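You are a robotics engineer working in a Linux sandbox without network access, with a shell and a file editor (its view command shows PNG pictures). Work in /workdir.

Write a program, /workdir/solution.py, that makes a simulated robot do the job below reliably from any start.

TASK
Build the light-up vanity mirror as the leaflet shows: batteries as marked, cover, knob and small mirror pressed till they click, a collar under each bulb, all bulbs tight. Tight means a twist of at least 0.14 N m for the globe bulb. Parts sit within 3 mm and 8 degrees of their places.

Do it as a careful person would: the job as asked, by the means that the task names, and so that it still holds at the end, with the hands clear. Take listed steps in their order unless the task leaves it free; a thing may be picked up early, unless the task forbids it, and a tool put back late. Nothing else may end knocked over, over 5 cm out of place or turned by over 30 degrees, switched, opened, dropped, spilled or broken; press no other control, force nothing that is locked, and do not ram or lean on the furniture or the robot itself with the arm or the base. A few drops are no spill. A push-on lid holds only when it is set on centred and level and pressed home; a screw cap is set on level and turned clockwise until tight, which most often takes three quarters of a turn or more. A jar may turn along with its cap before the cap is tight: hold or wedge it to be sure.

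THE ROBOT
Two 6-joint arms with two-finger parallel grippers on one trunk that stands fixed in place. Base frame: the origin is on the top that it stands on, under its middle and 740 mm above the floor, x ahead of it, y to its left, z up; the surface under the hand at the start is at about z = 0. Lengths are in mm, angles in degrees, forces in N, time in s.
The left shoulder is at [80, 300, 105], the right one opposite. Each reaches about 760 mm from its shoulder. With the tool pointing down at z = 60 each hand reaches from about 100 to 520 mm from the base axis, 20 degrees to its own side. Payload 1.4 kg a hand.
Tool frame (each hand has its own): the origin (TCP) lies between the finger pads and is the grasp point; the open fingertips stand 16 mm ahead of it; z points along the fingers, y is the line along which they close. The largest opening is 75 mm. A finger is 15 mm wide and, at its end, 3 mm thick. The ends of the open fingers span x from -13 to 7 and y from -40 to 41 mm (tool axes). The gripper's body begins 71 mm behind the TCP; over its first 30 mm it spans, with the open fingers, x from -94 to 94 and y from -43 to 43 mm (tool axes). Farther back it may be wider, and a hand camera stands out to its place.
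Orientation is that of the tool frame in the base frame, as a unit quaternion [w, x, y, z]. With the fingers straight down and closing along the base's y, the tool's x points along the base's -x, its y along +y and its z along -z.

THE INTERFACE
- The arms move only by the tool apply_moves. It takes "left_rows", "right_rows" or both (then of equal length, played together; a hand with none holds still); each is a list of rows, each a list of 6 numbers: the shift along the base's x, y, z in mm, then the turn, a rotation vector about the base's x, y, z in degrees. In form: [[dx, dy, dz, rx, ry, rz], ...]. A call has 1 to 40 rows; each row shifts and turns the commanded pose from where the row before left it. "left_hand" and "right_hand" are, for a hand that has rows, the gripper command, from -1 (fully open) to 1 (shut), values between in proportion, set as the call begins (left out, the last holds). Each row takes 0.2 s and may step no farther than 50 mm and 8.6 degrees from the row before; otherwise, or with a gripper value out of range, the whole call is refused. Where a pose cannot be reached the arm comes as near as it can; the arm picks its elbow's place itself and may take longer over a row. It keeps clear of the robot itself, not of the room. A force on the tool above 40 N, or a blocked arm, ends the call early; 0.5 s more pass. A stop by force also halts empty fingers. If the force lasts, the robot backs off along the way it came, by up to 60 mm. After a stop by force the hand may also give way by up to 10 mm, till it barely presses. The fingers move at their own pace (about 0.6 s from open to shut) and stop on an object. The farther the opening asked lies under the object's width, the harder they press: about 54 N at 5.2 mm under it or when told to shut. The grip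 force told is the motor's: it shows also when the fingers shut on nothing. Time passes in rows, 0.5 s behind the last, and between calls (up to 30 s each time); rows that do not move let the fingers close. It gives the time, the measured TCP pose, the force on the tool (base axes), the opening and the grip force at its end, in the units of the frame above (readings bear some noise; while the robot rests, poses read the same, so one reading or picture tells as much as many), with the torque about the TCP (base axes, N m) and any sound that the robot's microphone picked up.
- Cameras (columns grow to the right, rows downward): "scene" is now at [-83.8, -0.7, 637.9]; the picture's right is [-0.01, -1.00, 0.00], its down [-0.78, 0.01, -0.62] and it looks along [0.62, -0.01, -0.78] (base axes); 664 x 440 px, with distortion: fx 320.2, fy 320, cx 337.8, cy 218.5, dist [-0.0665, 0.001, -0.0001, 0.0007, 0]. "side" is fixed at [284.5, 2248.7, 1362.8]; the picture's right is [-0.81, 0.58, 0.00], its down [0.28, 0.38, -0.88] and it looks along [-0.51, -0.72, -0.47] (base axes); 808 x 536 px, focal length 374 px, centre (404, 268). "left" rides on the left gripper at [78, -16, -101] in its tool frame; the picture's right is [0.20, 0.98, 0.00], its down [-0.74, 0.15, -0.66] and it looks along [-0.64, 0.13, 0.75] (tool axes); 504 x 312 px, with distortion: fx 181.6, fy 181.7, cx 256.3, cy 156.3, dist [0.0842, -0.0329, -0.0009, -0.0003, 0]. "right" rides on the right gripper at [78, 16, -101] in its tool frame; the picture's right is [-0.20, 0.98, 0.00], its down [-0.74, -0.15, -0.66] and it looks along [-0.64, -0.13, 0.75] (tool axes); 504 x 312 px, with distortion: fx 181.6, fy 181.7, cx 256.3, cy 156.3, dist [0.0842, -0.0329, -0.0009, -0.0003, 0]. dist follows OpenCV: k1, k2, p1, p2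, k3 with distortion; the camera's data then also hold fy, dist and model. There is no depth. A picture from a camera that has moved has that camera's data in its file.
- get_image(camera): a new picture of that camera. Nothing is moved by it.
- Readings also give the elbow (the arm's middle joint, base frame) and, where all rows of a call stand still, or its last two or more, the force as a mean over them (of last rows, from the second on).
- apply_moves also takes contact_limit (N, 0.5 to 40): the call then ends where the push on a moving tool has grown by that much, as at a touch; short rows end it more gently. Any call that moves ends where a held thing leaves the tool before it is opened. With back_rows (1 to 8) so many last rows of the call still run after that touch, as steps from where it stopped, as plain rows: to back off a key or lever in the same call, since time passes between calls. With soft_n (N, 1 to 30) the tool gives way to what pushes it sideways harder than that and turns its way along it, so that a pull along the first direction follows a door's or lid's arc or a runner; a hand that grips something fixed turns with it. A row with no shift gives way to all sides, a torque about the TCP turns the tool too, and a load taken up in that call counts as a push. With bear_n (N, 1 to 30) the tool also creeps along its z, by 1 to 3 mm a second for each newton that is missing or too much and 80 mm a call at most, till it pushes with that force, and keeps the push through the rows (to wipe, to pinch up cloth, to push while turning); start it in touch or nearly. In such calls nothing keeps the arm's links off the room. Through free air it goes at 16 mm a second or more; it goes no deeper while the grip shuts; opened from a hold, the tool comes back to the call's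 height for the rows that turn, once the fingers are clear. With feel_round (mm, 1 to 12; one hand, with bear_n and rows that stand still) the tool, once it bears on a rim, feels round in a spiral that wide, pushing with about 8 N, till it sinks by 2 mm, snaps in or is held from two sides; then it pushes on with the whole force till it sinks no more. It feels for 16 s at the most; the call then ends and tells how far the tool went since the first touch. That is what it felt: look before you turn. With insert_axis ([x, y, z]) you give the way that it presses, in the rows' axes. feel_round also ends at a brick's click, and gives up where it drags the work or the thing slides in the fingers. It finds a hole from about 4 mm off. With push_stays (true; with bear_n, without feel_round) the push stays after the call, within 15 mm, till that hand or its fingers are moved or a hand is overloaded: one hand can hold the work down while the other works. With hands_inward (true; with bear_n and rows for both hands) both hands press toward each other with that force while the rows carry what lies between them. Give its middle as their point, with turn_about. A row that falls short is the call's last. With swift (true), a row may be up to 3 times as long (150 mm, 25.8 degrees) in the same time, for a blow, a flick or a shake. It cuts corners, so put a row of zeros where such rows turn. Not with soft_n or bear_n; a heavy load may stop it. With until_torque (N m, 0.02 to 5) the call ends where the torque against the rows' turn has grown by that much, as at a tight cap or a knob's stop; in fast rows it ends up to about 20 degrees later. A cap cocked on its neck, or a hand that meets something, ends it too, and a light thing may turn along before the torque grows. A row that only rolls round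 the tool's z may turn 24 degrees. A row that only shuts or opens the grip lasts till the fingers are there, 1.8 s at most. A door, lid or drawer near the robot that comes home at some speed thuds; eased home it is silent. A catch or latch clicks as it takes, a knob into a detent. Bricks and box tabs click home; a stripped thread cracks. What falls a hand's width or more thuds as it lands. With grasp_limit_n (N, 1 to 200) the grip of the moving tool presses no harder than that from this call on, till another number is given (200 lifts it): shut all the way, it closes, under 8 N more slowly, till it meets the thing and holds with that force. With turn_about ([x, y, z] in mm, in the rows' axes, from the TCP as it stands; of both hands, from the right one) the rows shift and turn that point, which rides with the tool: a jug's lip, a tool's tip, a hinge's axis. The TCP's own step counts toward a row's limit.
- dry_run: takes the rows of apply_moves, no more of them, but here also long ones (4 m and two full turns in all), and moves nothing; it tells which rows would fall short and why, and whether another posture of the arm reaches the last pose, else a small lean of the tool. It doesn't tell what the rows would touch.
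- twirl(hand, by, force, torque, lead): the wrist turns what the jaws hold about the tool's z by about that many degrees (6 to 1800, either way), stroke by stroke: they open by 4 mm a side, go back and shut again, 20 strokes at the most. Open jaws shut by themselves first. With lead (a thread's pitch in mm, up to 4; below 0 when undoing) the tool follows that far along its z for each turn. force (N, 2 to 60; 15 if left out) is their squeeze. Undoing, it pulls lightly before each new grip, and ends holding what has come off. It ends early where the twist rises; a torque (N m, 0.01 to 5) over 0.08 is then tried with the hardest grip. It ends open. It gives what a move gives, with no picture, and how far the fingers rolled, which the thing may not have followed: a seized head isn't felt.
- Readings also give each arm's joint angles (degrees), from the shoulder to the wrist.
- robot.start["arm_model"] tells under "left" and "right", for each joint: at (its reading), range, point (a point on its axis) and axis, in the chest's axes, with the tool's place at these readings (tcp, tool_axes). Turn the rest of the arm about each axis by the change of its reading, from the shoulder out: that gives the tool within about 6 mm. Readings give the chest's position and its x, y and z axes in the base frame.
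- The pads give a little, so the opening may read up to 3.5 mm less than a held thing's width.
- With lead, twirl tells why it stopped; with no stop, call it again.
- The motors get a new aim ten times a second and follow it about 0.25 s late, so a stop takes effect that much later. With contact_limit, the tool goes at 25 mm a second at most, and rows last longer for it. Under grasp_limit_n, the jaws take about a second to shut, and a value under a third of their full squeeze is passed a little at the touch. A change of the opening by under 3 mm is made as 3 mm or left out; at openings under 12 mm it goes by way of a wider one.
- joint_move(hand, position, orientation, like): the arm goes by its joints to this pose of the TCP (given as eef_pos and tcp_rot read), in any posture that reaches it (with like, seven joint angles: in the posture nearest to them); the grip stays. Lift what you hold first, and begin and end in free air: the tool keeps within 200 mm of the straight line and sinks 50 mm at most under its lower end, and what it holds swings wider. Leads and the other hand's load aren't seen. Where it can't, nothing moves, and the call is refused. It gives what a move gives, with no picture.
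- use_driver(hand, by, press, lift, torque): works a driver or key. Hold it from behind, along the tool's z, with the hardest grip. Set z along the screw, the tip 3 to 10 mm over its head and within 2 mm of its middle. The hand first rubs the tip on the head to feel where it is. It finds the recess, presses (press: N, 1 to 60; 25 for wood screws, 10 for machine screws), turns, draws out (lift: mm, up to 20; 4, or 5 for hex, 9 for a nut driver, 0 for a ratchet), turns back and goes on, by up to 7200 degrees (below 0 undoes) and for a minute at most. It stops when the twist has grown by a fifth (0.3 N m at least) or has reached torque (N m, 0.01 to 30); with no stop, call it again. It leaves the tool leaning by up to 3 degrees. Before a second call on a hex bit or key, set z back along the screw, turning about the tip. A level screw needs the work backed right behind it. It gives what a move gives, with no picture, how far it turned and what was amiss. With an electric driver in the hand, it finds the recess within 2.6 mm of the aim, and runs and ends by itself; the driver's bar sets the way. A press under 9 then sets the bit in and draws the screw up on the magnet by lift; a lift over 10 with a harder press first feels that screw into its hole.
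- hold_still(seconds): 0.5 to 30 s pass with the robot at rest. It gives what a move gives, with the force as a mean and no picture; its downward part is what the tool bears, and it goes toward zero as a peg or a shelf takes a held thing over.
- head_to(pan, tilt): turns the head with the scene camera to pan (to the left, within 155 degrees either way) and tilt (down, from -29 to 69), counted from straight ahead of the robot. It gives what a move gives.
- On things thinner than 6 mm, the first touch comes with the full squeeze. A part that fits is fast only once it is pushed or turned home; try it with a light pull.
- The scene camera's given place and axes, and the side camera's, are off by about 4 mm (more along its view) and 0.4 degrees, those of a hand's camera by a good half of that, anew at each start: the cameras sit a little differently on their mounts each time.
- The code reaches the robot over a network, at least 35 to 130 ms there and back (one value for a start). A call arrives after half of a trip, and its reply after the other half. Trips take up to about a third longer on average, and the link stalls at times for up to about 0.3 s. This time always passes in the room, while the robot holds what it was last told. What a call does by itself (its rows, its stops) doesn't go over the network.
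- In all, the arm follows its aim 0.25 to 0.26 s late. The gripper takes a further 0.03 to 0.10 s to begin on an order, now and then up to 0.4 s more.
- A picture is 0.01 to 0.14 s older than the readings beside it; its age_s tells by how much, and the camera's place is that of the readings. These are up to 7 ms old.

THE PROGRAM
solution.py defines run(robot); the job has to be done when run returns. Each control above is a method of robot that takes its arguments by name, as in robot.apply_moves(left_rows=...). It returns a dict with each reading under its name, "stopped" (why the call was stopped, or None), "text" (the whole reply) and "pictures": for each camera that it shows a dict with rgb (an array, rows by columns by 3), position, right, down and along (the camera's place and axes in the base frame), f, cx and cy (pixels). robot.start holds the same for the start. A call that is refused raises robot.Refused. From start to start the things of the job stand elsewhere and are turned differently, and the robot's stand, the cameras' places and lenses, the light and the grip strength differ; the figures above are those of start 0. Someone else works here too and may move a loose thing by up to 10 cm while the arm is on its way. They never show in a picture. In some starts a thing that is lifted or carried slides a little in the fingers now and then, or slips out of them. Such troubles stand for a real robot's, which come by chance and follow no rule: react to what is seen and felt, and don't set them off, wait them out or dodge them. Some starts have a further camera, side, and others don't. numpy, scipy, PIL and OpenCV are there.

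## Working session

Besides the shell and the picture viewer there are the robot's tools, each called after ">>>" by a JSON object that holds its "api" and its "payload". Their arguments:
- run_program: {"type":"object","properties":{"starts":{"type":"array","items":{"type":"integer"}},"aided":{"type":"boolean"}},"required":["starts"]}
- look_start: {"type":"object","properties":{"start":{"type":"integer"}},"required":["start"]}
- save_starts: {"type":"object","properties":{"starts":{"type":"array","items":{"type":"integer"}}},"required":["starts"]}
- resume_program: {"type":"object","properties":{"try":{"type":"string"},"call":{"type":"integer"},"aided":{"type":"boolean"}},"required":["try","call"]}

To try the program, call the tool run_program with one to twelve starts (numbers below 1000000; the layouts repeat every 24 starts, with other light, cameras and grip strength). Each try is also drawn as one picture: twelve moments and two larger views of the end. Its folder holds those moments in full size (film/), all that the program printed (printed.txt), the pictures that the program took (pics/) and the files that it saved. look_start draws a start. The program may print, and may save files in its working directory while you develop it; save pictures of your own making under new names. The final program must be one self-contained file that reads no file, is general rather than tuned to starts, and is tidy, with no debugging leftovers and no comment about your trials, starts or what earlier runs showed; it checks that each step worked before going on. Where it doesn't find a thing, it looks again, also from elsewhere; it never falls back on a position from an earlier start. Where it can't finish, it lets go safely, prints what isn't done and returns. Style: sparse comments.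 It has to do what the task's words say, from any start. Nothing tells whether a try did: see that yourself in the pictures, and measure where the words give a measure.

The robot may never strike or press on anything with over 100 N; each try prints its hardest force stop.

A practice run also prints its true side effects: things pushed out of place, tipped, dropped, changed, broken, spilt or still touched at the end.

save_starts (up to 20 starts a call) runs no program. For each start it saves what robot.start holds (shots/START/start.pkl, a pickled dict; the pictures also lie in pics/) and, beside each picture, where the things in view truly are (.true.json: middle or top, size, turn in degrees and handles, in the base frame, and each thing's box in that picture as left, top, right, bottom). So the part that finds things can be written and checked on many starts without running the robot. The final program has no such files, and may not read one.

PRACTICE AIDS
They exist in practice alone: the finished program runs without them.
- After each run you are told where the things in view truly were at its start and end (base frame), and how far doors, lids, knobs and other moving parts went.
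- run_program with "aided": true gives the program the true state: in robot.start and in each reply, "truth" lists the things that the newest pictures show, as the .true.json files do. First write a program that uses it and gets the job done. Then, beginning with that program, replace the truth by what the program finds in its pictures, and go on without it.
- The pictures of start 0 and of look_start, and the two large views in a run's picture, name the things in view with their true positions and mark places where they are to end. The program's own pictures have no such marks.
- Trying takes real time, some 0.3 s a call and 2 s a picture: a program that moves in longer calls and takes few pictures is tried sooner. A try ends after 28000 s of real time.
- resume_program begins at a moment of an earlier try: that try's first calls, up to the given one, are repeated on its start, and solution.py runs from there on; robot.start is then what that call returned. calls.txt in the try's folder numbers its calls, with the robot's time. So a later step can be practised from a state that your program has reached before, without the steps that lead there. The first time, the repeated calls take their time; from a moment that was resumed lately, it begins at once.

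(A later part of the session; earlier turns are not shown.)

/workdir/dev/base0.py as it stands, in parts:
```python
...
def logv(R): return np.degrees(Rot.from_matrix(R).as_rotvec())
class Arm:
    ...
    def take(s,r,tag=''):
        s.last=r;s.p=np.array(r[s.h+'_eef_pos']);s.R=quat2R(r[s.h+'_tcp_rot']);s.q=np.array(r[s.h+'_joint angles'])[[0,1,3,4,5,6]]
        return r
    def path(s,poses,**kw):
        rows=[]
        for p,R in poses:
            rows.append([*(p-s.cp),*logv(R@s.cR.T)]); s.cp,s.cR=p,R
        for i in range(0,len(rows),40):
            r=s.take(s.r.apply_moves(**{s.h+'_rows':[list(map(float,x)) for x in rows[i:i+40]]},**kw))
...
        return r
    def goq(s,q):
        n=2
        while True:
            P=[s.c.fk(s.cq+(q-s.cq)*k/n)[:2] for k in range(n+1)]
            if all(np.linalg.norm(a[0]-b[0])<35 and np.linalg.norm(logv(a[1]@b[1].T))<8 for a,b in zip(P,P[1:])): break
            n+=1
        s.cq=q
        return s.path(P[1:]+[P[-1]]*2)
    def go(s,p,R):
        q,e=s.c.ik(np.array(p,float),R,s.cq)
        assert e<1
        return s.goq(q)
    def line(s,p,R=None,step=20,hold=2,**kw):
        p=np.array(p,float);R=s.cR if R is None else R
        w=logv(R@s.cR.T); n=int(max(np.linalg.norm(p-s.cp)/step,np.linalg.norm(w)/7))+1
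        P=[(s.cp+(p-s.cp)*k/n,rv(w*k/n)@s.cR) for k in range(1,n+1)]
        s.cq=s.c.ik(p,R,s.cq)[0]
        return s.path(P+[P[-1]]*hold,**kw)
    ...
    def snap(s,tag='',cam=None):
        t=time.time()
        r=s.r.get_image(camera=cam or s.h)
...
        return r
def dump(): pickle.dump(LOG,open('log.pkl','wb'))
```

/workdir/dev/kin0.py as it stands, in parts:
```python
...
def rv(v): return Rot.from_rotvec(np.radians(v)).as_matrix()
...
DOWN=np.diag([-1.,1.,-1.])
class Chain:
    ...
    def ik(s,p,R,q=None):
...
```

View /workdir/v/a.png

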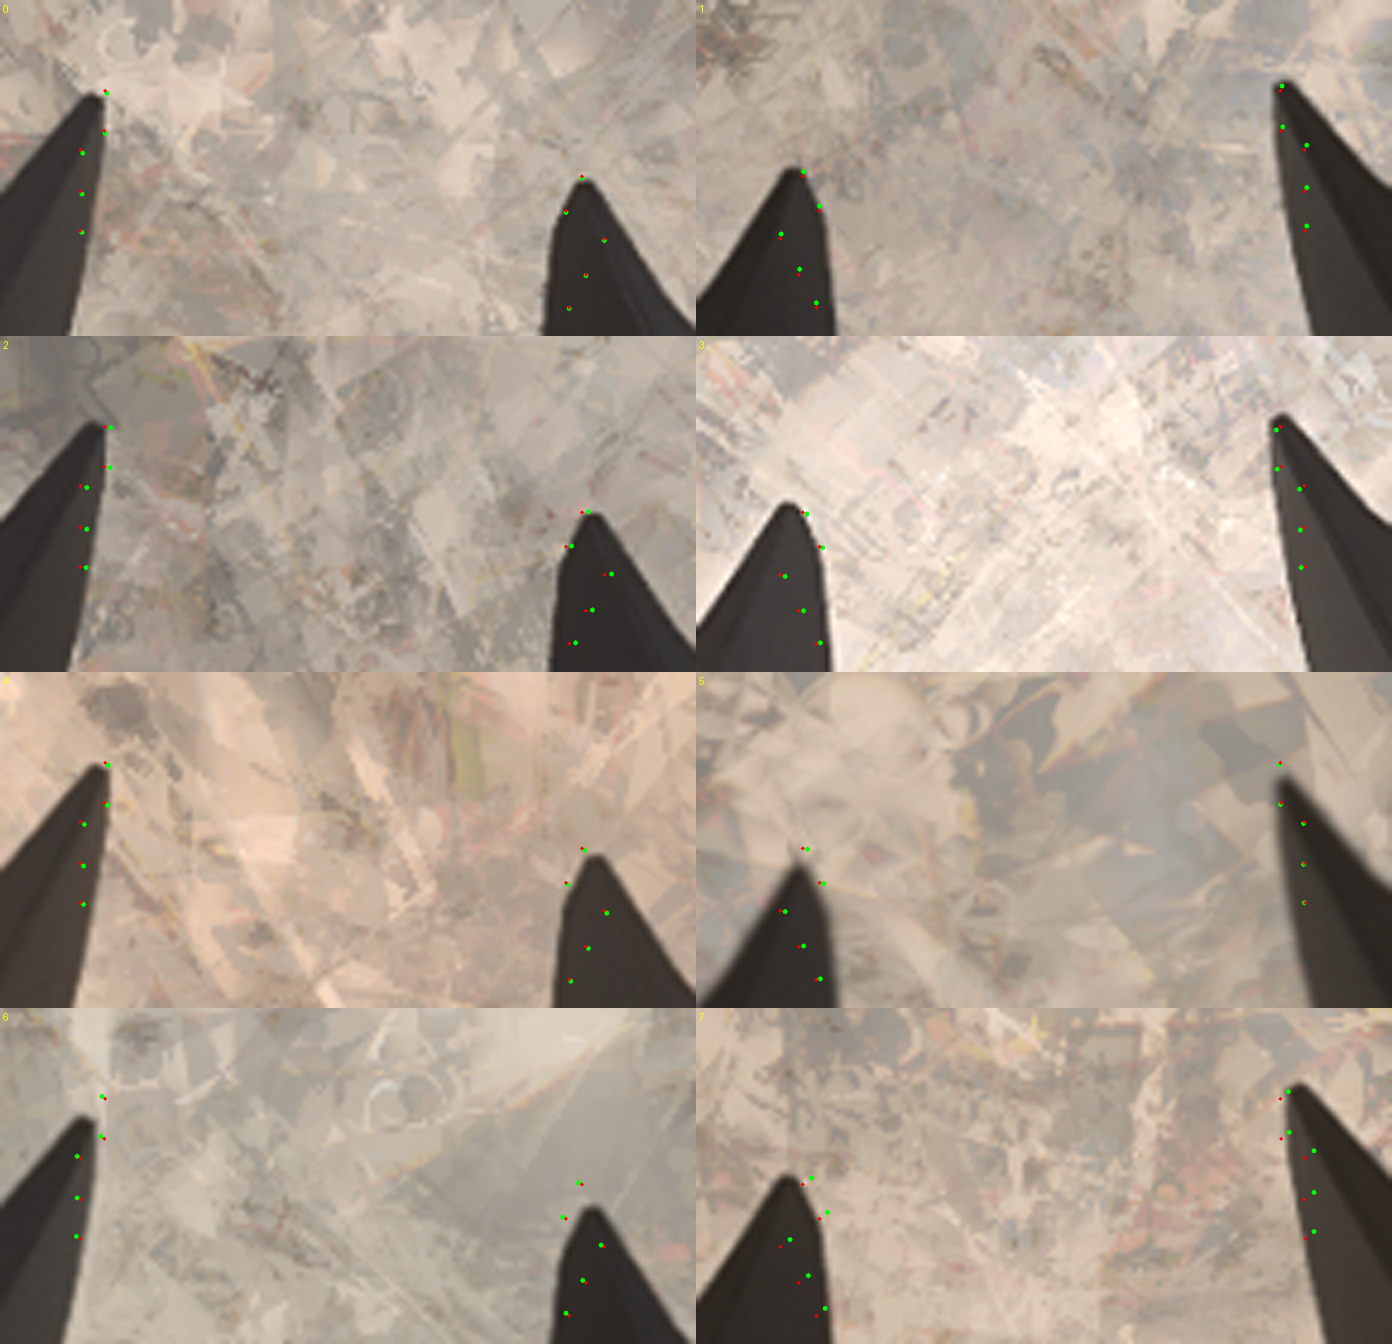

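```bash
cd /workdir; cat > dev/e5.py <<'E'
def run(robot):
    L=Arm(robot,'left');R=Arm(robot,'right'); out=open('out.txt','w')
    np.set_printoptions(precision=1,suppress=True,linewidth=200)
    def rec(t,full=False):
        print(t,L.last['clock'],'p',L.p,'e',L.p-L.cp,logv(L.R@L.cR.T),'F',L.last['left_ft_force'],L.last['stopped'],file=out)
        if full: print('   ',[l for l in L.last['text'].split('\n') if not l.startswith(('left_','right_','chest','head','clock'))],file=out)
    home=np.array([0,-20,100,70,90,0.])
    R.goq(home);L.goq(home)
    robot.head_to(pan=0,tilt=35)
    t=np.radians(35);a=np.array([np.cos(t),0,-np.sin(t)]); z=np.array([0,-1.,0]); up=np.cross(z,a); up*=np.sign(up[2])
    for roll in (180,90):
        Rm=np.array([up,np.cross(z,up),z]).T@rv([0,0,roll])
        q,e=L.c.ik(np.array([-75,0,650.])+a*370+z*10,Rm,np.array([40,-10,80,20,40,0.])); print(q,e,file=out)
        if e<1:
            L.goq(q)
            for g in (1,-1): L.path([(L.cp,L.cR)]*5,left_hand=g); L.snap('side',cam='scene')
    L.goq(np.array([0,-20,80,0,90,0.]))
    for g in (-1,-.5,0,.5,1,-1): L.path([(L.cp,L.cR)]*4,left_hand=g); L.snap(str(L.last['left_opening']))
    L.goq(home)
    L.path([(L.cp,L.cR)]*4,left_hand=1)
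    L.go([200,300,150],DOWN@rv([0,0,90]));L.line([170,260,60]);rec('above')
    L.line([170,260,5],step=3,hold=0,contact_limit=4);rec('contact',1)
    L.path([(L.cp,L.cR)]);rec('zero')
    L.line(L.cp+[0,0,40]);rec('up40')
    def sync(p):
        L.cp=np.array(p,float);q=Rot.from_matrix(L.cR).as_quat()
        L.take(robot.joint_move(hand='left',position=list(p),orientation=[q[3],*q[:3]]));rec('jm',1)
        L.path([(L.cp,L.cR)]);rec('zero')
    sync([170,260,30])
    L.path([(L.cp,L.cR)]*10,bear_n=10);rec('bear',1)
    L.path([(L.cp,L.cR)]*2);rec('zero')
    L.line(L.cp+[0,0,30]);rec('up30')
    sync([170,260,30])
    for i in range(7): L.line(L.cp+[0,0,-5]);rec('push')
    L.line([170,260,22]);rec('up')
    L.path([(L.cp,L.cR)]*3,bear_n=10,feel_round=4);rec('feel',1)
    L.line(L.cp+[0,0,30]);rec('up30')
    print(robot.dry_run(left_rows=[[0,0,0,0,0,0]])['text'],file=out)
    print(robot.dry_run(left_rows=[[900,0,0,0,0,0]])['text'],file=out)
    sync([300,200,150])
    out.close();dump()
E
cat dev/kin0.py dev/base0.py dev/geo0.py dev/e5.py > solution.py
```

```text
(no output)
```

>>> {"api": "run_program", "payload": {"starts": [10], "aided": true}}

```text
start 10: the program ran to its end; ended at 87 s after 49 calls; force stops 0; side effects: none; picture: runs/008_start10/film.png
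truly, at the start (base frame, mm): bulb collar middle [250.0, 388.0, 17.0], turned -90.0 degrees; bulb collar middle [335.0, 388.0, 17.0], turned -90.0 degrees; bulb collar middle [398.0, 405.0, 17.0], turned -80.0 degrees; bulb collar middle [212.0, -229.0, 17.0], turned -75.0 degrees; bulb collar middle [335.0, -248.0, 17.0], turned -90.0 degrees; bulb collar middle [468.0, -182.0, 17.0], turned -82.0 degrees; globe bulb middle [161.0, 357.0, 17.0], turned -129.0 degrees; globe bulb middle [499.0, 342.0, 25.0], turned -15.0 degrees; globe bulb middle [519.0, 413.0, 25.0], turned -70.0 degrees; globe bulb middle [250.0, -170.0, 44.0], turned -90.0 degrees; globe bulb middle [335.0, -170.0, 44.0], turned -90.0 degrees; globe bulb middle [446.0, -357.0, 25.0], turned -98.0 degrees; battery middle [327.0, -422.0, 7.0], turned -5.0 degrees; battery middle [276.0, -247.0, 15.0], turned -118.0 degrees; battery middle [214.0, -296.0, 15.0], turned 9.0 degrees; battery cover middle [325.0, 473.0, 18.0], turned 5.0 degrees
truly, at the end (base frame, mm): bulb collar middle [250.0, 388.0, 17.0], turned -90.0 degrees; bulb collar middle [335.0, 388.0, 17.0], turned -90.0 degrees; bulb collar middle [398.0, 405.0, 17.0], turned -80.0 degrees; bulb collar middle [212.0, -229.0, 17.0], turned -75.0 degrees; bulb collar middle [335.0, -248.0, 17.0], turned -90.0 degrees; bulb collar middle [468.0, -182.0, 17.0], turned -82.0 degrees; globe bulb middle [161.0, 357.0, 17.0], turned -129.0 degrees; globe bulb middle [499.0, 342.0, 25.0], turned -15.0 degrees; globe bulb middle [519.0, 413.0, 25.0], turned -70.0 degrees; globe bulb middle [250.0, -170.0, 44.0], turned -90.0 degrees; globe bulb middle [335.0, -170.0, 44.0], turned -90.0 degrees; globe bulb middle [446.0, -357.0, 25.0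], turned -98.0 degrees; battery middle [327.0, -422.0, 7.0], turned -5.0 degrees; battery middle [276.0, -247.0, 15.0], turned -118.0 degrees; battery middle [214.0, -296.0, 15.0], turned 9.0 degrees; battery cover middle [325.0, 473.0, 18.0], turned 5.0 degrees
```

```bash
cd /workdir; cut -c1-420 runs/008_start10/out.txt | sed 's/  */ /g; s/\[ /[/g'; ls runs/008_start10/pics/*.png | xargs -n1 basename | tr '\n' ' '
```

```text
[36.6 -16.9 93.2 13.7 36.6 35. ] 0.0028860230046473903
[35.1 -19.8 110. -0.2 35.1 118. ] 24.998532775290947
above 39.5 p [170.2 259.1 62.2] e [0.2 -0.9 2.2] [-0.3 0.5 -0.2] F [0.8, 1.5, 1.2] None
contact 43.7 p [169.1 258.3 17. ] e [-0.9 -1.7 12. ] [-0.4 0.2 -0.3] F [-0.1, 1.3, 0.4] stopped in row 18 (left hand): the force on the tool changed by as much as was asked; the commanded pose now lies on the row's line, as far along as the tool got
 ["left joints allow a turn about the tool's z of: [40.0, -10.0]", "stopped in row 18 (left hand): the force on the tool changed by as much as was asked; the commanded pose now lies on the row's line, as far along as the tool got"]
zero 44.5 p [169.3 258.8 16.9] e [-0.7 -1.2 11.9] [-0.4 0.2 -0.1] F [-0.8, 0.6, 1.5] None
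up40 46.2 p [168. 259.6 52.5] e [-2. -0.4 7.5] [-0.1 0.6 -0.2] F [-0.4, 1.3, -1.8] None
jm 47.1 p [169.9 258.5 32.7] e [-0.1 -1.5 2.7] [-0.6 0. 0. ] F [-0.8, -0.5, 2.9] None
 []
zero 48.1 p [169.8 258.6 32.7] e [-0.2 -1.4 2.7] [-0.6 0. 0. ] F [-1.1, 0.0, 1.4] None
bear 50.7 p [169.4 258.2 16.3] e [-0.6 -1.8 -13.7] [-0.5 0.2 0. ] F [-1.6, -1.3, 12.9] None
 ["left joints allow a turn about the tool's z of: [30.0, -10.0]"]
zero 51.7 p [169.4 258.2 16.3] e [-0.6 -1.8 -13.7] [-0.5 0.2 0. ] F [-1.7, -1.3, 12.1] None
up30 53.2 p [167.3 259.8 34.4] e [-2.7 -0.2 -25.6] [-0.1 0.6 -0.2] F [-0.6, 0.6, -2.6] None
jm 54.1 p [170.4 257.8 32.6] e [0.4 -2.2 2.6] [-0.7 -0.1 0. ] F [-1.7, -0.6, 1.1] None
 []
zero 54.9 p [170.3 257.9 32.6] e [0.3 -2.1 2.6] [-0.6 -0.1 0. ] F [-0.8, 1.2, 1.3] None
push 56.1 p [169.7 258.5 27.4] e [-0.3 -1.5 2.4] [-0.4 0.2 0. ] F [-0.7, -1.2, 2.2] None
push 57.4 p [169. 259.5 22.3] e [-1. -0.5 2.3] [-0.4 0.2 -0.2] F [-0.5, -0.9, 1.3] None
push 58.6 p [169.5 259.1 17.4] e [-0.5 -0.9 2.4] [-0.5 0.2 0. ] F [-1.2, -1.6, 2.0] None
push 59.9 p [169.6 258.9 16.6] e [-0.4 -1.1 6.6] [-0.5 0.2 -0.2] F [-1.6, -0.2, 8.8] None
push 61.1 p [169.4 259. 16.1] e [-0.6 -1. 11.1] [-0.4 0.2 -0.2] F [-1.4, -2.2, 13.9] None
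push 62.4 p [168.7 258.6 15.4] e [-1.3 -1.4 15.4] [-0.1 0.4 -0.2] F [-1.7, -1.8, 19.5] None
push 63.6 p [168.2 259.5 14.6] e [-1.8 -0.5 19.6] [0. 0.6 0.2] F [-3.7, -1.7, 28.8] None
up 65.1 p [166.4 261.3 17.7] e [-3.6 1.3 -4.3] [0.2 0.8 0. ] F [-1.4, -0.4, -2.5] None
feel 82.7 p [170.4 258.2 16.2] e [0.4 -1.8 -5.8] [0.2 0. 0.2] F [-1.1, -2.8, 11.3] None
 ["left joints allow a turn about the tool's z of: [30.0, -10.0]", 'the left tool went since the first touch: [0.3, -0.1, -0.1]']
up30 84.2 p [168.4 260. 33.7] e [-1.6 0. -18.3] [0.4 0.2 0.2] F [-0.9, -0.3, -1.6] None
every row is in reach
left hand would fall short: row 1 (row 1: joint 4 at its end (1 is at the shoulder); short by 514.0 mm and 0.0 degrees; no clear posture reaches the last pose from here)
jm 85.8 p [297.8 199.6 149.1] e [-2.2 -0.4 -0.9] [0.1 -0.4 0.2] F [-4.0, 1.3, -3.3] None
 []
zero 86.7 p [298.2 199.3 149.1] e [-1.8 -0.7 -0.9] [0.1 -0.6 0.2] F [-2.2, 0.5, -1.8] None
000_left.png 000_right.png 000_scene.png 000_side.png 008_scene.png 010_scene.png 014_left.png 016_left.png 018_left.png 021_left.png 023_left.png 025_left.png 
```

```bash
cd /workdir; ls; ls dev runs; wc -l dev/*.py; cat dev/kin0.py; cat dev/base0.py
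```

```text
dev
pics
runs
shots
solution.py
start0
v
dev:
ba.pkl
ba.py
ba2.pkl
base0.py
e1.py
e2.py
e3.py
e4.py
e5.py
err.py
err2.py
err3.py
geo0.py
kin0.py
lib0.py
mont.py
ov.py
vis0.py

runs:
003_start0
004_start0
005_start21
006_start0
006_start21
006_start4
006_start5
007_start0
008_start10
   26 dev/ba.py
   54 dev/base0.py
   13 dev/e1.py
   18 dev/e2.py
   39 dev/e3.py
   23 dev/e4.py
   41 dev/e5.py
   13 dev/err.py
   35 dev/err2.py
   38 dev/err3.py
   15 dev/geo0.py
   27 dev/kin0.py
   96 dev/lib0.py
   14 dev/mont.py
   19 dev/ov.py
   73 dev/vis0.py
  544 total
import numpy as np
from scipy.spatial.transform import Rotation as Rot
def rv(v): return Rot.from_rotvec(np.radians(v)).as_matrix()
def quat2R(q): return Rot.from_quat([q[1],q[2],q[3],q[0]]).as_matrix()
DOWN=np.diag([-1.,1.,-1.])
class Chain:
    def __init__(s,m,chest):
        k=[0,1,3,4,5,6]
        s.at=np.array(m['at'])[k]; s.rng=np.array(m['range'])[k]
        s.pt=np.array(m['point'])[k]+chest; s.ax=np.array(m['axis'])[k]; s.ax/=np.linalg.norm(s.ax,axis=1)[:,None]
        s.p0=np.array(m['tcp'])+chest; s.R0=np.array(m['tool_axes']).T
    def fk(s,q):
        R=np.eye(3);t=np.zeros(3);A=[];P=[]
        for i in range(6):
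            A.append(R@s.ax[i]);P.append(R@s.pt[i]+t)
            Ri=rv(s.ax[i]*(q[i]-s.at[i])); t=t+R@(s.pt[i]-Ri@s.pt[i]); R=R@Ri
        return R@s.p0+t,R@s.R0,np.array(A),np.array(P)
    def ik(s,p,R,q=None):
        q=s.at.copy() if q is None else q.copy()
        for it in range(60):
            p1,R1,A,P=s.fk(q)
            e=np.r_[p-p1,200*Rot.from_matrix(R@R1.T).as_rotvec()]
            if np.linalg.norm(e)<.05: break
            J=np.vstack([np.cross(A,p1-P).T,200*A.T])
            d=np.degrees(np.linalg.solve(J.T@J+25*np.eye(6),J.T@e)); d*=min(1,20/abs(d).max())
            q=np.clip(q+d,s.rng[:,0],s.rng[:,1])
        return q,np.linalg.norm(e)
import pickle, time
CAM={'left':(np.array([78,-16,-100.]),np.array([[0.203,0.979,0],[-0.739,0.154,-0.656],[-0.642,0.133,0.755]]).T),
     'right':(np.array([78,16,-100.]),np.array([[-0.203,0.979,0],[-0.739,-0.154,-0.656],[-0.642,-0.133,0.755]]).T)}
LOG=[];VERB=False
def logv(R): return np.degrees(Rot.from_matrix(R).as_rotvec())
class Arm:
    def __init__(s,robot,h):
        s.r=robot;s.h=h;s.c=Chain(robot.start['arm_model'][h],np.array([0,0,105.]))
        s.take(robot.start); s.cp,s.cR=s.p.copy(),s.R.copy(); s.cq=s.q.copy()
    def take(s,r,tag=''):
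        s.last=r;s.p=np.array(r[s.h+'_eef_pos']);s.R=quat2R(r[s.h+'_tcp_rot']);s.q=np.array(r[s.h+'_joint angles'])[[0,1,3,4,5,6]]
        return r
    def path(s,poses,**kw):
        rows=[]
        for p,R in poses:
            rows.append([*(p-s.cp),*logv(R@s.cR.T)]); s.cp,s.cR=p,R
        for i in range(0,len(rows),40):
            r=s.take(s.r.apply_moves(**{s.h+'_rows':[list(map(float,x)) for x in rows[i:i+40]]},**kw))
        if VERB: print(s.h,'cmd',s.cp.round(1),'err',(s.p-s.cp).round(1),logv(s.R@s.cR.T).round(1),'F',r[s.h+'_ft_force'],r[s.h+'_wrist_torque'],r['stopped'],r['clock'],list(r.get('pictures',{})))
        return r
    def goq(s,q):
        n=2
        while True:
            P=[s.c.fk(s.cq+(q-s.cq)*k/n)[:2] for k in range(n+1)]
            if all(np.linalg.norm(a[0]-b[0])<35 and np.linalg.norm(logv(a[1]@b[1].T))<8 for a,b in zip(P,P[1:])): break
            n+=1
        s.cq=q
        return s.path(P[1:]+[P[-1]]*2)
    def go(s,p,R):
        q,e=s.c.ik(np.array(p,float),R,s.cq)
        assert e<1
        return s.goq(q)
    def line(s,p,R=None,step=20,hold=2,**kw):
        p=np.array(p,float);R=s.cR if R is None else R
        w=logv(R@s.cR.T); n=int(max(np.linalg.norm(p-s.cp)/step,np.linalg.norm(w)/7))+1
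        P=[(s.cp+(p-s.cp)*k/n,rv(w*k/n)@s.cR) for k in range(1,n+1)]
        s.cq=s.c.ik(p,R,s.cq)[0]
        return s.path(P+[P[-1]]*hold,**kw)
    def viewq(s,cam,target,sign=None):
        from scipy.optimize import least_squares
        cp,cR=CAM[s.h]; cam=np.array(cam,float); d=np.array(target)-cam; d/=np.linalg.norm(d)
        def f(q):
            p,R,_,_=s.c.fk(q); return np.r_[p+R@cp-cam,300*(R@cR[:,2]-d),.05*(q-s.cq)]
        best=None
        for q0 in (s.cq,[0,0,100,70,50,100],[0,0,100,70,130,-100]):
            o=least_squares(f,np.clip(q0,s.c.rng[:,0]+4,s.c.rng[:,1]-4),bounds=(s.c.rng[:,0]+3,s.c.rng[:,1]-3))
            if best is None or o.cost<best.cost: best=o
        return best.x
    def snap(s,tag='',cam=None):
        t=time.time()
        r=s.r.get_image(camera=cam or s.h)
        LOG.append(dict(tag=tag,h=s.h,cam=cam or s.h,cp=s.cp.copy(),cR=s.cR.copy(),p=s.p.copy(),R=s.R.copy(),q=s.q.copy(),r=r))
        return r
def dump(): pickle.dump(LOG,open('log.pkl','wb'))
```

```bash
cd /workdir; cat dev/vis0.py; cat dev/geo0.py; cat dev/mont.py; ls runs/008_start10/pics
```

```text
from lib0 import *
from scipy.optimize import least_squares
GM={'left':[[(203,116),(209,118),(205,160),(187,250),(255,250),(260,230),(293,230),(293,180),(301,134),(310,134),(345,180),(380,215),(402,258),(365,285),(362,312),(120,312),(118,270),(92,210),(108,186),(175,150)]]}
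def gmask(h):
    m=np.ones((312,504),np.uint8); p=np.array(GM['left'][0])
    if h=='right': p=np.c_[512-p[:,0],p[:,1]]
    cv2.fillPoly(m,[p.astype(np.int32)],0); return cv2.erode(m,np.ones((7,7),np.uint8))
class V:
    def __init__(s,P,h):
        s.rgb=P['rgb'];s.pos=np.array(P['position']);Rc=np.array([P['right'],P['down'],P['along']]).T
        u,_,vt=np.linalg.svd(Rc);s.Rc=u@vt;s.h=h;s.mask=gmask(h)
        f=cv2.GaussianBlur(s.rgb.astype(np.float32),(0,0),.6); s.f=f
        s.ch={'L':f.mean(2)/100,'gold':3*np.log((f[...,0]+12)/(f[...,2]+12))}
def samp(img,uv):
    sh=uv.shape[:-1]; u=uv.reshape(-1,sh[-1],2).astype(np.float32)
    return cv2.remap(img,u,None,cv2.INTER_LINEAR,borderValue=0).reshape(sh+img.shape[2:])
def ring(c,r,n=16):
    a=np.arange(n)*2*np.pi/n; N=np.c_[np.cos(a),np.sin(a),0*a]; return np.array(c)+r*N,N
def seg(a,b,N,n):
    return np.linspace(a,b,n),np.tile(np.array(N,float),(n,1))
G0=dict(sx0=-45,sx1=26,sx2=97,sy=138,sr=7.05,sz=50,gx0=-66.3,gx1=119.1,gy=106.4,gz=32.3,hx0=-106.8,hx1=-93.2,hz=31,ex=130,ey=169,ez=29.3)
def model(g):
    E=[]
    for x in (g['sx0'],g['sx1'],g['sx2']):
        for y in (-g['sy'],g['sy']): E.append((*ring([x,y,g['sz']],g['sr'],14),'L',1))
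    for x in (g['gx0'],g['gx1']): E.append((*seg([x,-100,g['gz']],[x,100,g['gz']],[1,0,0],24),'gold',0))
    for y in (-g['gy'],g['gy']): E.append((*seg([-60,y,g['gz']],[115,y,g['gz']],[0,1,0],22),'gold',0))
    for y in (-26,35,96):
        E.append((*seg([g['hx0'],y-10,g['hz']],[g['hx0'],y+10,g['hz']],[-1,0,0],4),'L',1))
        E.append((*seg([g['hx1'],y-10,g['hz']],[g['hx1'],y+10,g['hz']],[1,0,0],4),'L',1))
    for s in (-1,1):
        E.append((*seg([s*g['ex'],-160,g['ez']],[s*g['ex'],160,g['ez']],[s,0,0],24),'L',-1))
        E.append((*seg([-120,s*g['ey'],g['ez']],[120,s*g['ey'],g['ez']],[0,s,0],20),'L',-1))
    X=np.vstack([e[0] for e in E]);N=np.vstack([e[1] for e in E])
    return X,N,np.concatenate([[e[2]]*len(e[0]) for e in E]),np.concatenate([[e[3]]*len(e[0]) for e in E])
def measure(v,pos,Rc,M,reach):
    X,N,C,S=M
    uv,z=project(X,pos,Rc); T=np.cross(N,[0,0,1.])
    t=project(X+T,pos,Rc)[0]-uv; n=np.c_[-t[:,1],t[:,0]]; n/=np.linalg.norm(n,axis=1)[:,None]
    n*=np.sign(((project(X+N,pos,Rc)[0]-uv)*n).sum(1))[:,None]
    k=np.arange(-reach-2,reach+2.01,.5); U=uv[:,None]+k[None,:,None]*n[:,None]
    ok=(z>20)&(samp(v.mask.astype(np.float32),U).min(1)>.99)
    ok&=~((S==-1)&(((pos-X)*N).sum(1)>-10))
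    pr=np.where((C=='L')[:,None],samp(v.ch['L'],U),samp(v.ch['gold'],U))
    d=np.where((S==0)[:,None],pr[:,4:-4]-np.maximum(pr[:,:-8],pr[:,8:])*.5-(pr[:,:-8]+pr[:,8:])*.25,S[:,None]*(pr[:,5:-3]-pr[:,3:-5]))
    kk=k[4:-4]; i=np.clip((d*np.exp(-.5*(kk/reach)**2)).argmax(1),1,len(kk)-2); j=np.arange(len(X))
    a,b,c=d[j,i-1],d[j,i],d[j,i+1]
    ok&=(b>.1)&(b>=a)&(b>=c)
    o=kk[i]+.25*(a-c)/np.minimum(a-2*b+c,-1e-6)
    return uv+o[:,None]*n,n,ok
def probes(g):
    D=[[x,y,50] for x in (-45,27,99) for y in (-140,140)]*3+[[-101,y,30] for y in range(-60,135,10)]
    W=[[x,y,28] for x in (-75,-9,63,122) for y in (-160,-140,-120,120,140,160)]+[[x,y,28] for x in (-122,-80) for y in range(-160,161,20)]
    W+=[[x+a,y+b,50] for x in (-45,27,99) for y in (-140,140) for a,b in((10,0),(-10,0),(0,10),(0,-10))]
    O=[[x,y,15] for x in range(-120,121,30) for y in (-182,182)]+[[x,y,28] for x in (-55,0,55) for y in (-100,100)]
    return np.array(D+W+O,float),np.r_[np.full(len(D),-1.5),np.full(len(W),1.),np.full(len(O),-.3)]
def coarse(v,pos,Rc):
    X,w=probes(G0); L=np.log(cv2.GaussianBlur(v.ch['L'],(0,0),1.)+.2); best=(-9,)
    a=np.arange(-8,8.1,.6)
    W=np.stack(np.meshgrid(a,a,np.arange(-6,6.1,2)),-1).reshape(-1,3)
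    Rs=Rc@Rot.from_rotvec(np.radians(W)).as_matrix()
    Y=np.einsum('nk,mkj->mnj',X-pos,Rs).reshape(-1,3); uv,z=project(Y,np.zeros(3),np.eye(3))
    uv=uv.reshape(len(W),-1,2); m=(samp(v.mask.astype(np.float32),uv)>.99)*(z.reshape(len(W),-1)>20); val=samp(L,uv)
    n=m.sum(1,keepdims=True)+1e-6; a=(val-(val*m).sum(1,keepdims=True)/n)*m; b=(w-(w*m).sum(1,keepdims=True)/n)*m
    sc=(a*b).sum(1)/np.sqrt((a*a).sum(1)*(b*b).sum(1)+1e-9)
    i=sc.argmax(); return Rs[i],sc[i]
def refine(v,pos,Rc,M,reaches=(6,4,3,2,2)):
    p0=pos.copy()
    for r in reaches:
        m,n,ok=measure(v,pos,Rc,M,r)
        f=lambda x: np.r_[((project(M[0][ok],pos+x[:3],rv(x[3:])@Rc)[0]-m[ok])*n[ok]).sum(1),(pos+x[:3]-p0)*.03]
        o=least_squares(f,np.zeros(6),loss='cauchy',f_scale=r/6); pos=pos+o.x[:3];Rc=rv(o.x[3:])@Rc
    return pos,Rc,(m,n,ok),o.fun[:-3]
import cv2
FR={0:(345,70),3:(345,70),7:(345,70),10:(345,70),16:(345,70),19:(345,70),20:(345,70),21:(345,70),1:(295,220),8:(295,220),2:(345,-230),13:(345,-230),4:(295,120),12:(295,120),5:(345,20),6:(345,170),9:(345,170),11:(345,170),15:(345,170),22:(345,170),14:(345,120),17:(295,320),18:(295,520),23:(295,520)}
HAND=np.array([[x,y,z] for x,y,z in [(0,40,16),(0,-40,16),(-94,45,-71),(-94,-45,-71),(-94,70,-60),(-94,-70,-60),(5,70,-60),(5,-70,-60),(94,25,-90),(94,-25,-90),(94,25,-115),(94,-25,-115),(-94,45,-110),(-94,-45,-110)]],float)
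def clearance(c,q,F):
    p,R,A,P=c.fk(q)
    pts=np.vstack([HAND@R.T+p]); rad=np.zeros(len(pts))
    ex=np.array([P[3],P[4],(P[2]+P[3])/2,p+R@[-44,0,-130]]); pts=np.vstack([pts,ex]); rad=np.r_[rad,45,55,40,35]
    d=pts[:,2]-rad-85
    n=np.array([-265,0,193.]);n/=np.linalg.norm(n)
    dl=np.maximum(np.maximum((pts-[F[0]+152,0,8])@n,abs(pts[:,1]-F[1])-210),pts[:,2]-273)-rad
    post=np.hypot(pts[:,0]+pts[:,2]*.1,pts[:,1])-50-rad
    return min(d.min(),dl.min(),post.min(),(F[0]+380-pts[:,0]-rad).min())
def project(X,pos,Rc,f=181.6,cx=256.3,cy=156.3,k=(0.0842,-0.0329,-0.0009,-0.0003)):
    Y=(X-pos)@Rc; x=Y[:,0]/Y[:,2];y=Y[:,1]/Y[:,2];r=x*x+y*y;g=1+k[0]*r+k[1]*r*r
    return np.c_[f*(x*g+2*k[2]*x*y+k[3]*(r+2*x*x))+cx,f*(y*g+k[2]*(r+2*y*y)+2*k[3]*x*y)+cy],Y[:,2]*(r<2.6)
import sys
from PIL import Image, ImageDraw
def mont(files,out,cols=2,scale=1.0,crop=None):
    ims=[Image.open(f).convert('RGB') if isinstance(f,str) else Image.fromarray(f) for f in files]
    if crop: ims=[i.crop(crop) for i in ims]
    w,h=int(ims[0].width*scale),int(ims[0].height*scale)
    W=Image.new('RGB',(w*cols,h*((len(ims)+cols-1)//cols)))
    for i,(f,im) in enumerate(zip(files,ims)):
        im=im.resize((w,h),Image.BICUBIC)
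        ImageDraw.Draw(im).text((3,3),f.split('/')[-1] if isinstance(f,str) else str(i),fill=(255,255,0))
        W.paste(im,((i%cols)*w,(i//cols)*h))
    W.save(out)
if __name__=='__main__':
    mont(sys.argv[4:],sys.argv[1],int(sys.argv[2]),float(sys.argv[3]))
000_left.json
000_left.png
000_right.json
000_right.png
000_scene.json
000_scene.png
000_side.json
000_side.png
008_scene.json
008_scene.png
010_scene.json
010_scene.png
014_left.json
014_left.png
016_left.json
016_left.png
018_left.json
018_left.png
021_left.json
021_left.png
023_left.json
023_left.png
025_left.json
025_left.png
```

```bash
cd /workdir; cat dev/e5.py; python3 dev/mont.py v/a.png 2 1.2 runs/008_start10/pics/008_scene.png runs/008_start10/pics/010_scene.png; python3 dev/mont.py v/b.png 3 1 runs/008_start10/pics/0{14,16,18,21,23,25}_left.png
```

```text
def run(robot):
    L=Arm(robot,'left');R=Arm(robot,'right'); out=open('out.txt','w')
    np.set_printoptions(precision=1,suppress=True,linewidth=200)
    def rec(t,full=False):
        print(t,L.last['clock'],'p',L.p,'e',L.p-L.cp,logv(L.R@L.cR.T),'F',L.last['left_ft_force'],L.last['stopped'],file=out)
        if full: print('   ',[l for l in L.last['text'].split('\n') if not l.startswith(('left_','right_','chest','head','clock'))],file=out)
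    home=np.array([0,-20,100,70,90,0.])
    R.goq(home);L.goq(home)
    robot.head_to(pan=0,tilt=35)
    t=np.radians(35);a=np.array([np.cos(t),0,-np.sin(t)]); z=np.array([0,-1.,0]); up=np.cross(z,a); up*=np.sign(up[2])
    for roll in (180,90):
        Rm=np.array([up,np.cross(z,up),z]).T@rv([0,0,roll])
        q,e=L.c.ik(np.array([-75,0,650.])+a*370+z*10,Rm,np.array([40,-10,80,20,40,0.])); print(q,e,file=out)
        if e<1:
            L.goq(q)
            for g in (1,-1): L.path([(L.cp,L.cR)]*5,left_hand=g); L.snap('side',cam='scene')
    L.goq(np.array([0,-20,80,0,90,0.]))
    for g in (-1,-.5,0,.5,1,-1): L.path([(L.cp,L.cR)]*4,left_hand=g); L.snap(str(L.last['left_opening']))
    L.goq(home)
    L.path([(L.cp,L.cR)]*4,left_hand=1)
    L.go([200,300,150],DOWN@rv([0,0,90]));L.line([170,260,60]);rec('above')
    L.line([170,260,5],step=3,hold=0,contact_limit=4);rec('contact',1)
    L.path([(L.cp,L.cR)]);rec('zero')
    L.line(L.cp+[0,0,40]);rec('up40')
    def sync(p):
        L.cp=np.array(p,float);q=Rot.from_matrix(L.cR).as_quat()
        L.take(robot.joint_move(hand='left',position=list(p),orientation=[q[3],*q[:3]]));rec('jm',1)
        L.path([(L.cp,L.cR)]);rec('zero')
    sync([170,260,30])
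    L.path([(L.cp,L.cR)]*10,bear_n=10);rec('bear',1)
    L.path([(L.cp,L.cR)]*2);rec('zero')
    L.line(L.cp+[0,0,30]);rec('up30')
    sync([170,260,30])
    for i in range(7): L.line(L.cp+[0,0,-5]);rec('push')
    L.line([170,260,22]);rec('up')
    L.path([(L.cp,L.cR)]*3,bear_n=10,feel_round=4);rec('feel',1)
    L.line(L.cp+[0,0,30]);rec('up30')
    print(robot.dry_run(left_rows=[[0,0,0,0,0,0]])['text'],file=out)
    print(robot.dry_run(left_rows=[[900,0,0,0,0,0]])['text'],file=out)
    sync([300,200,150])
    out.close();dump()
```

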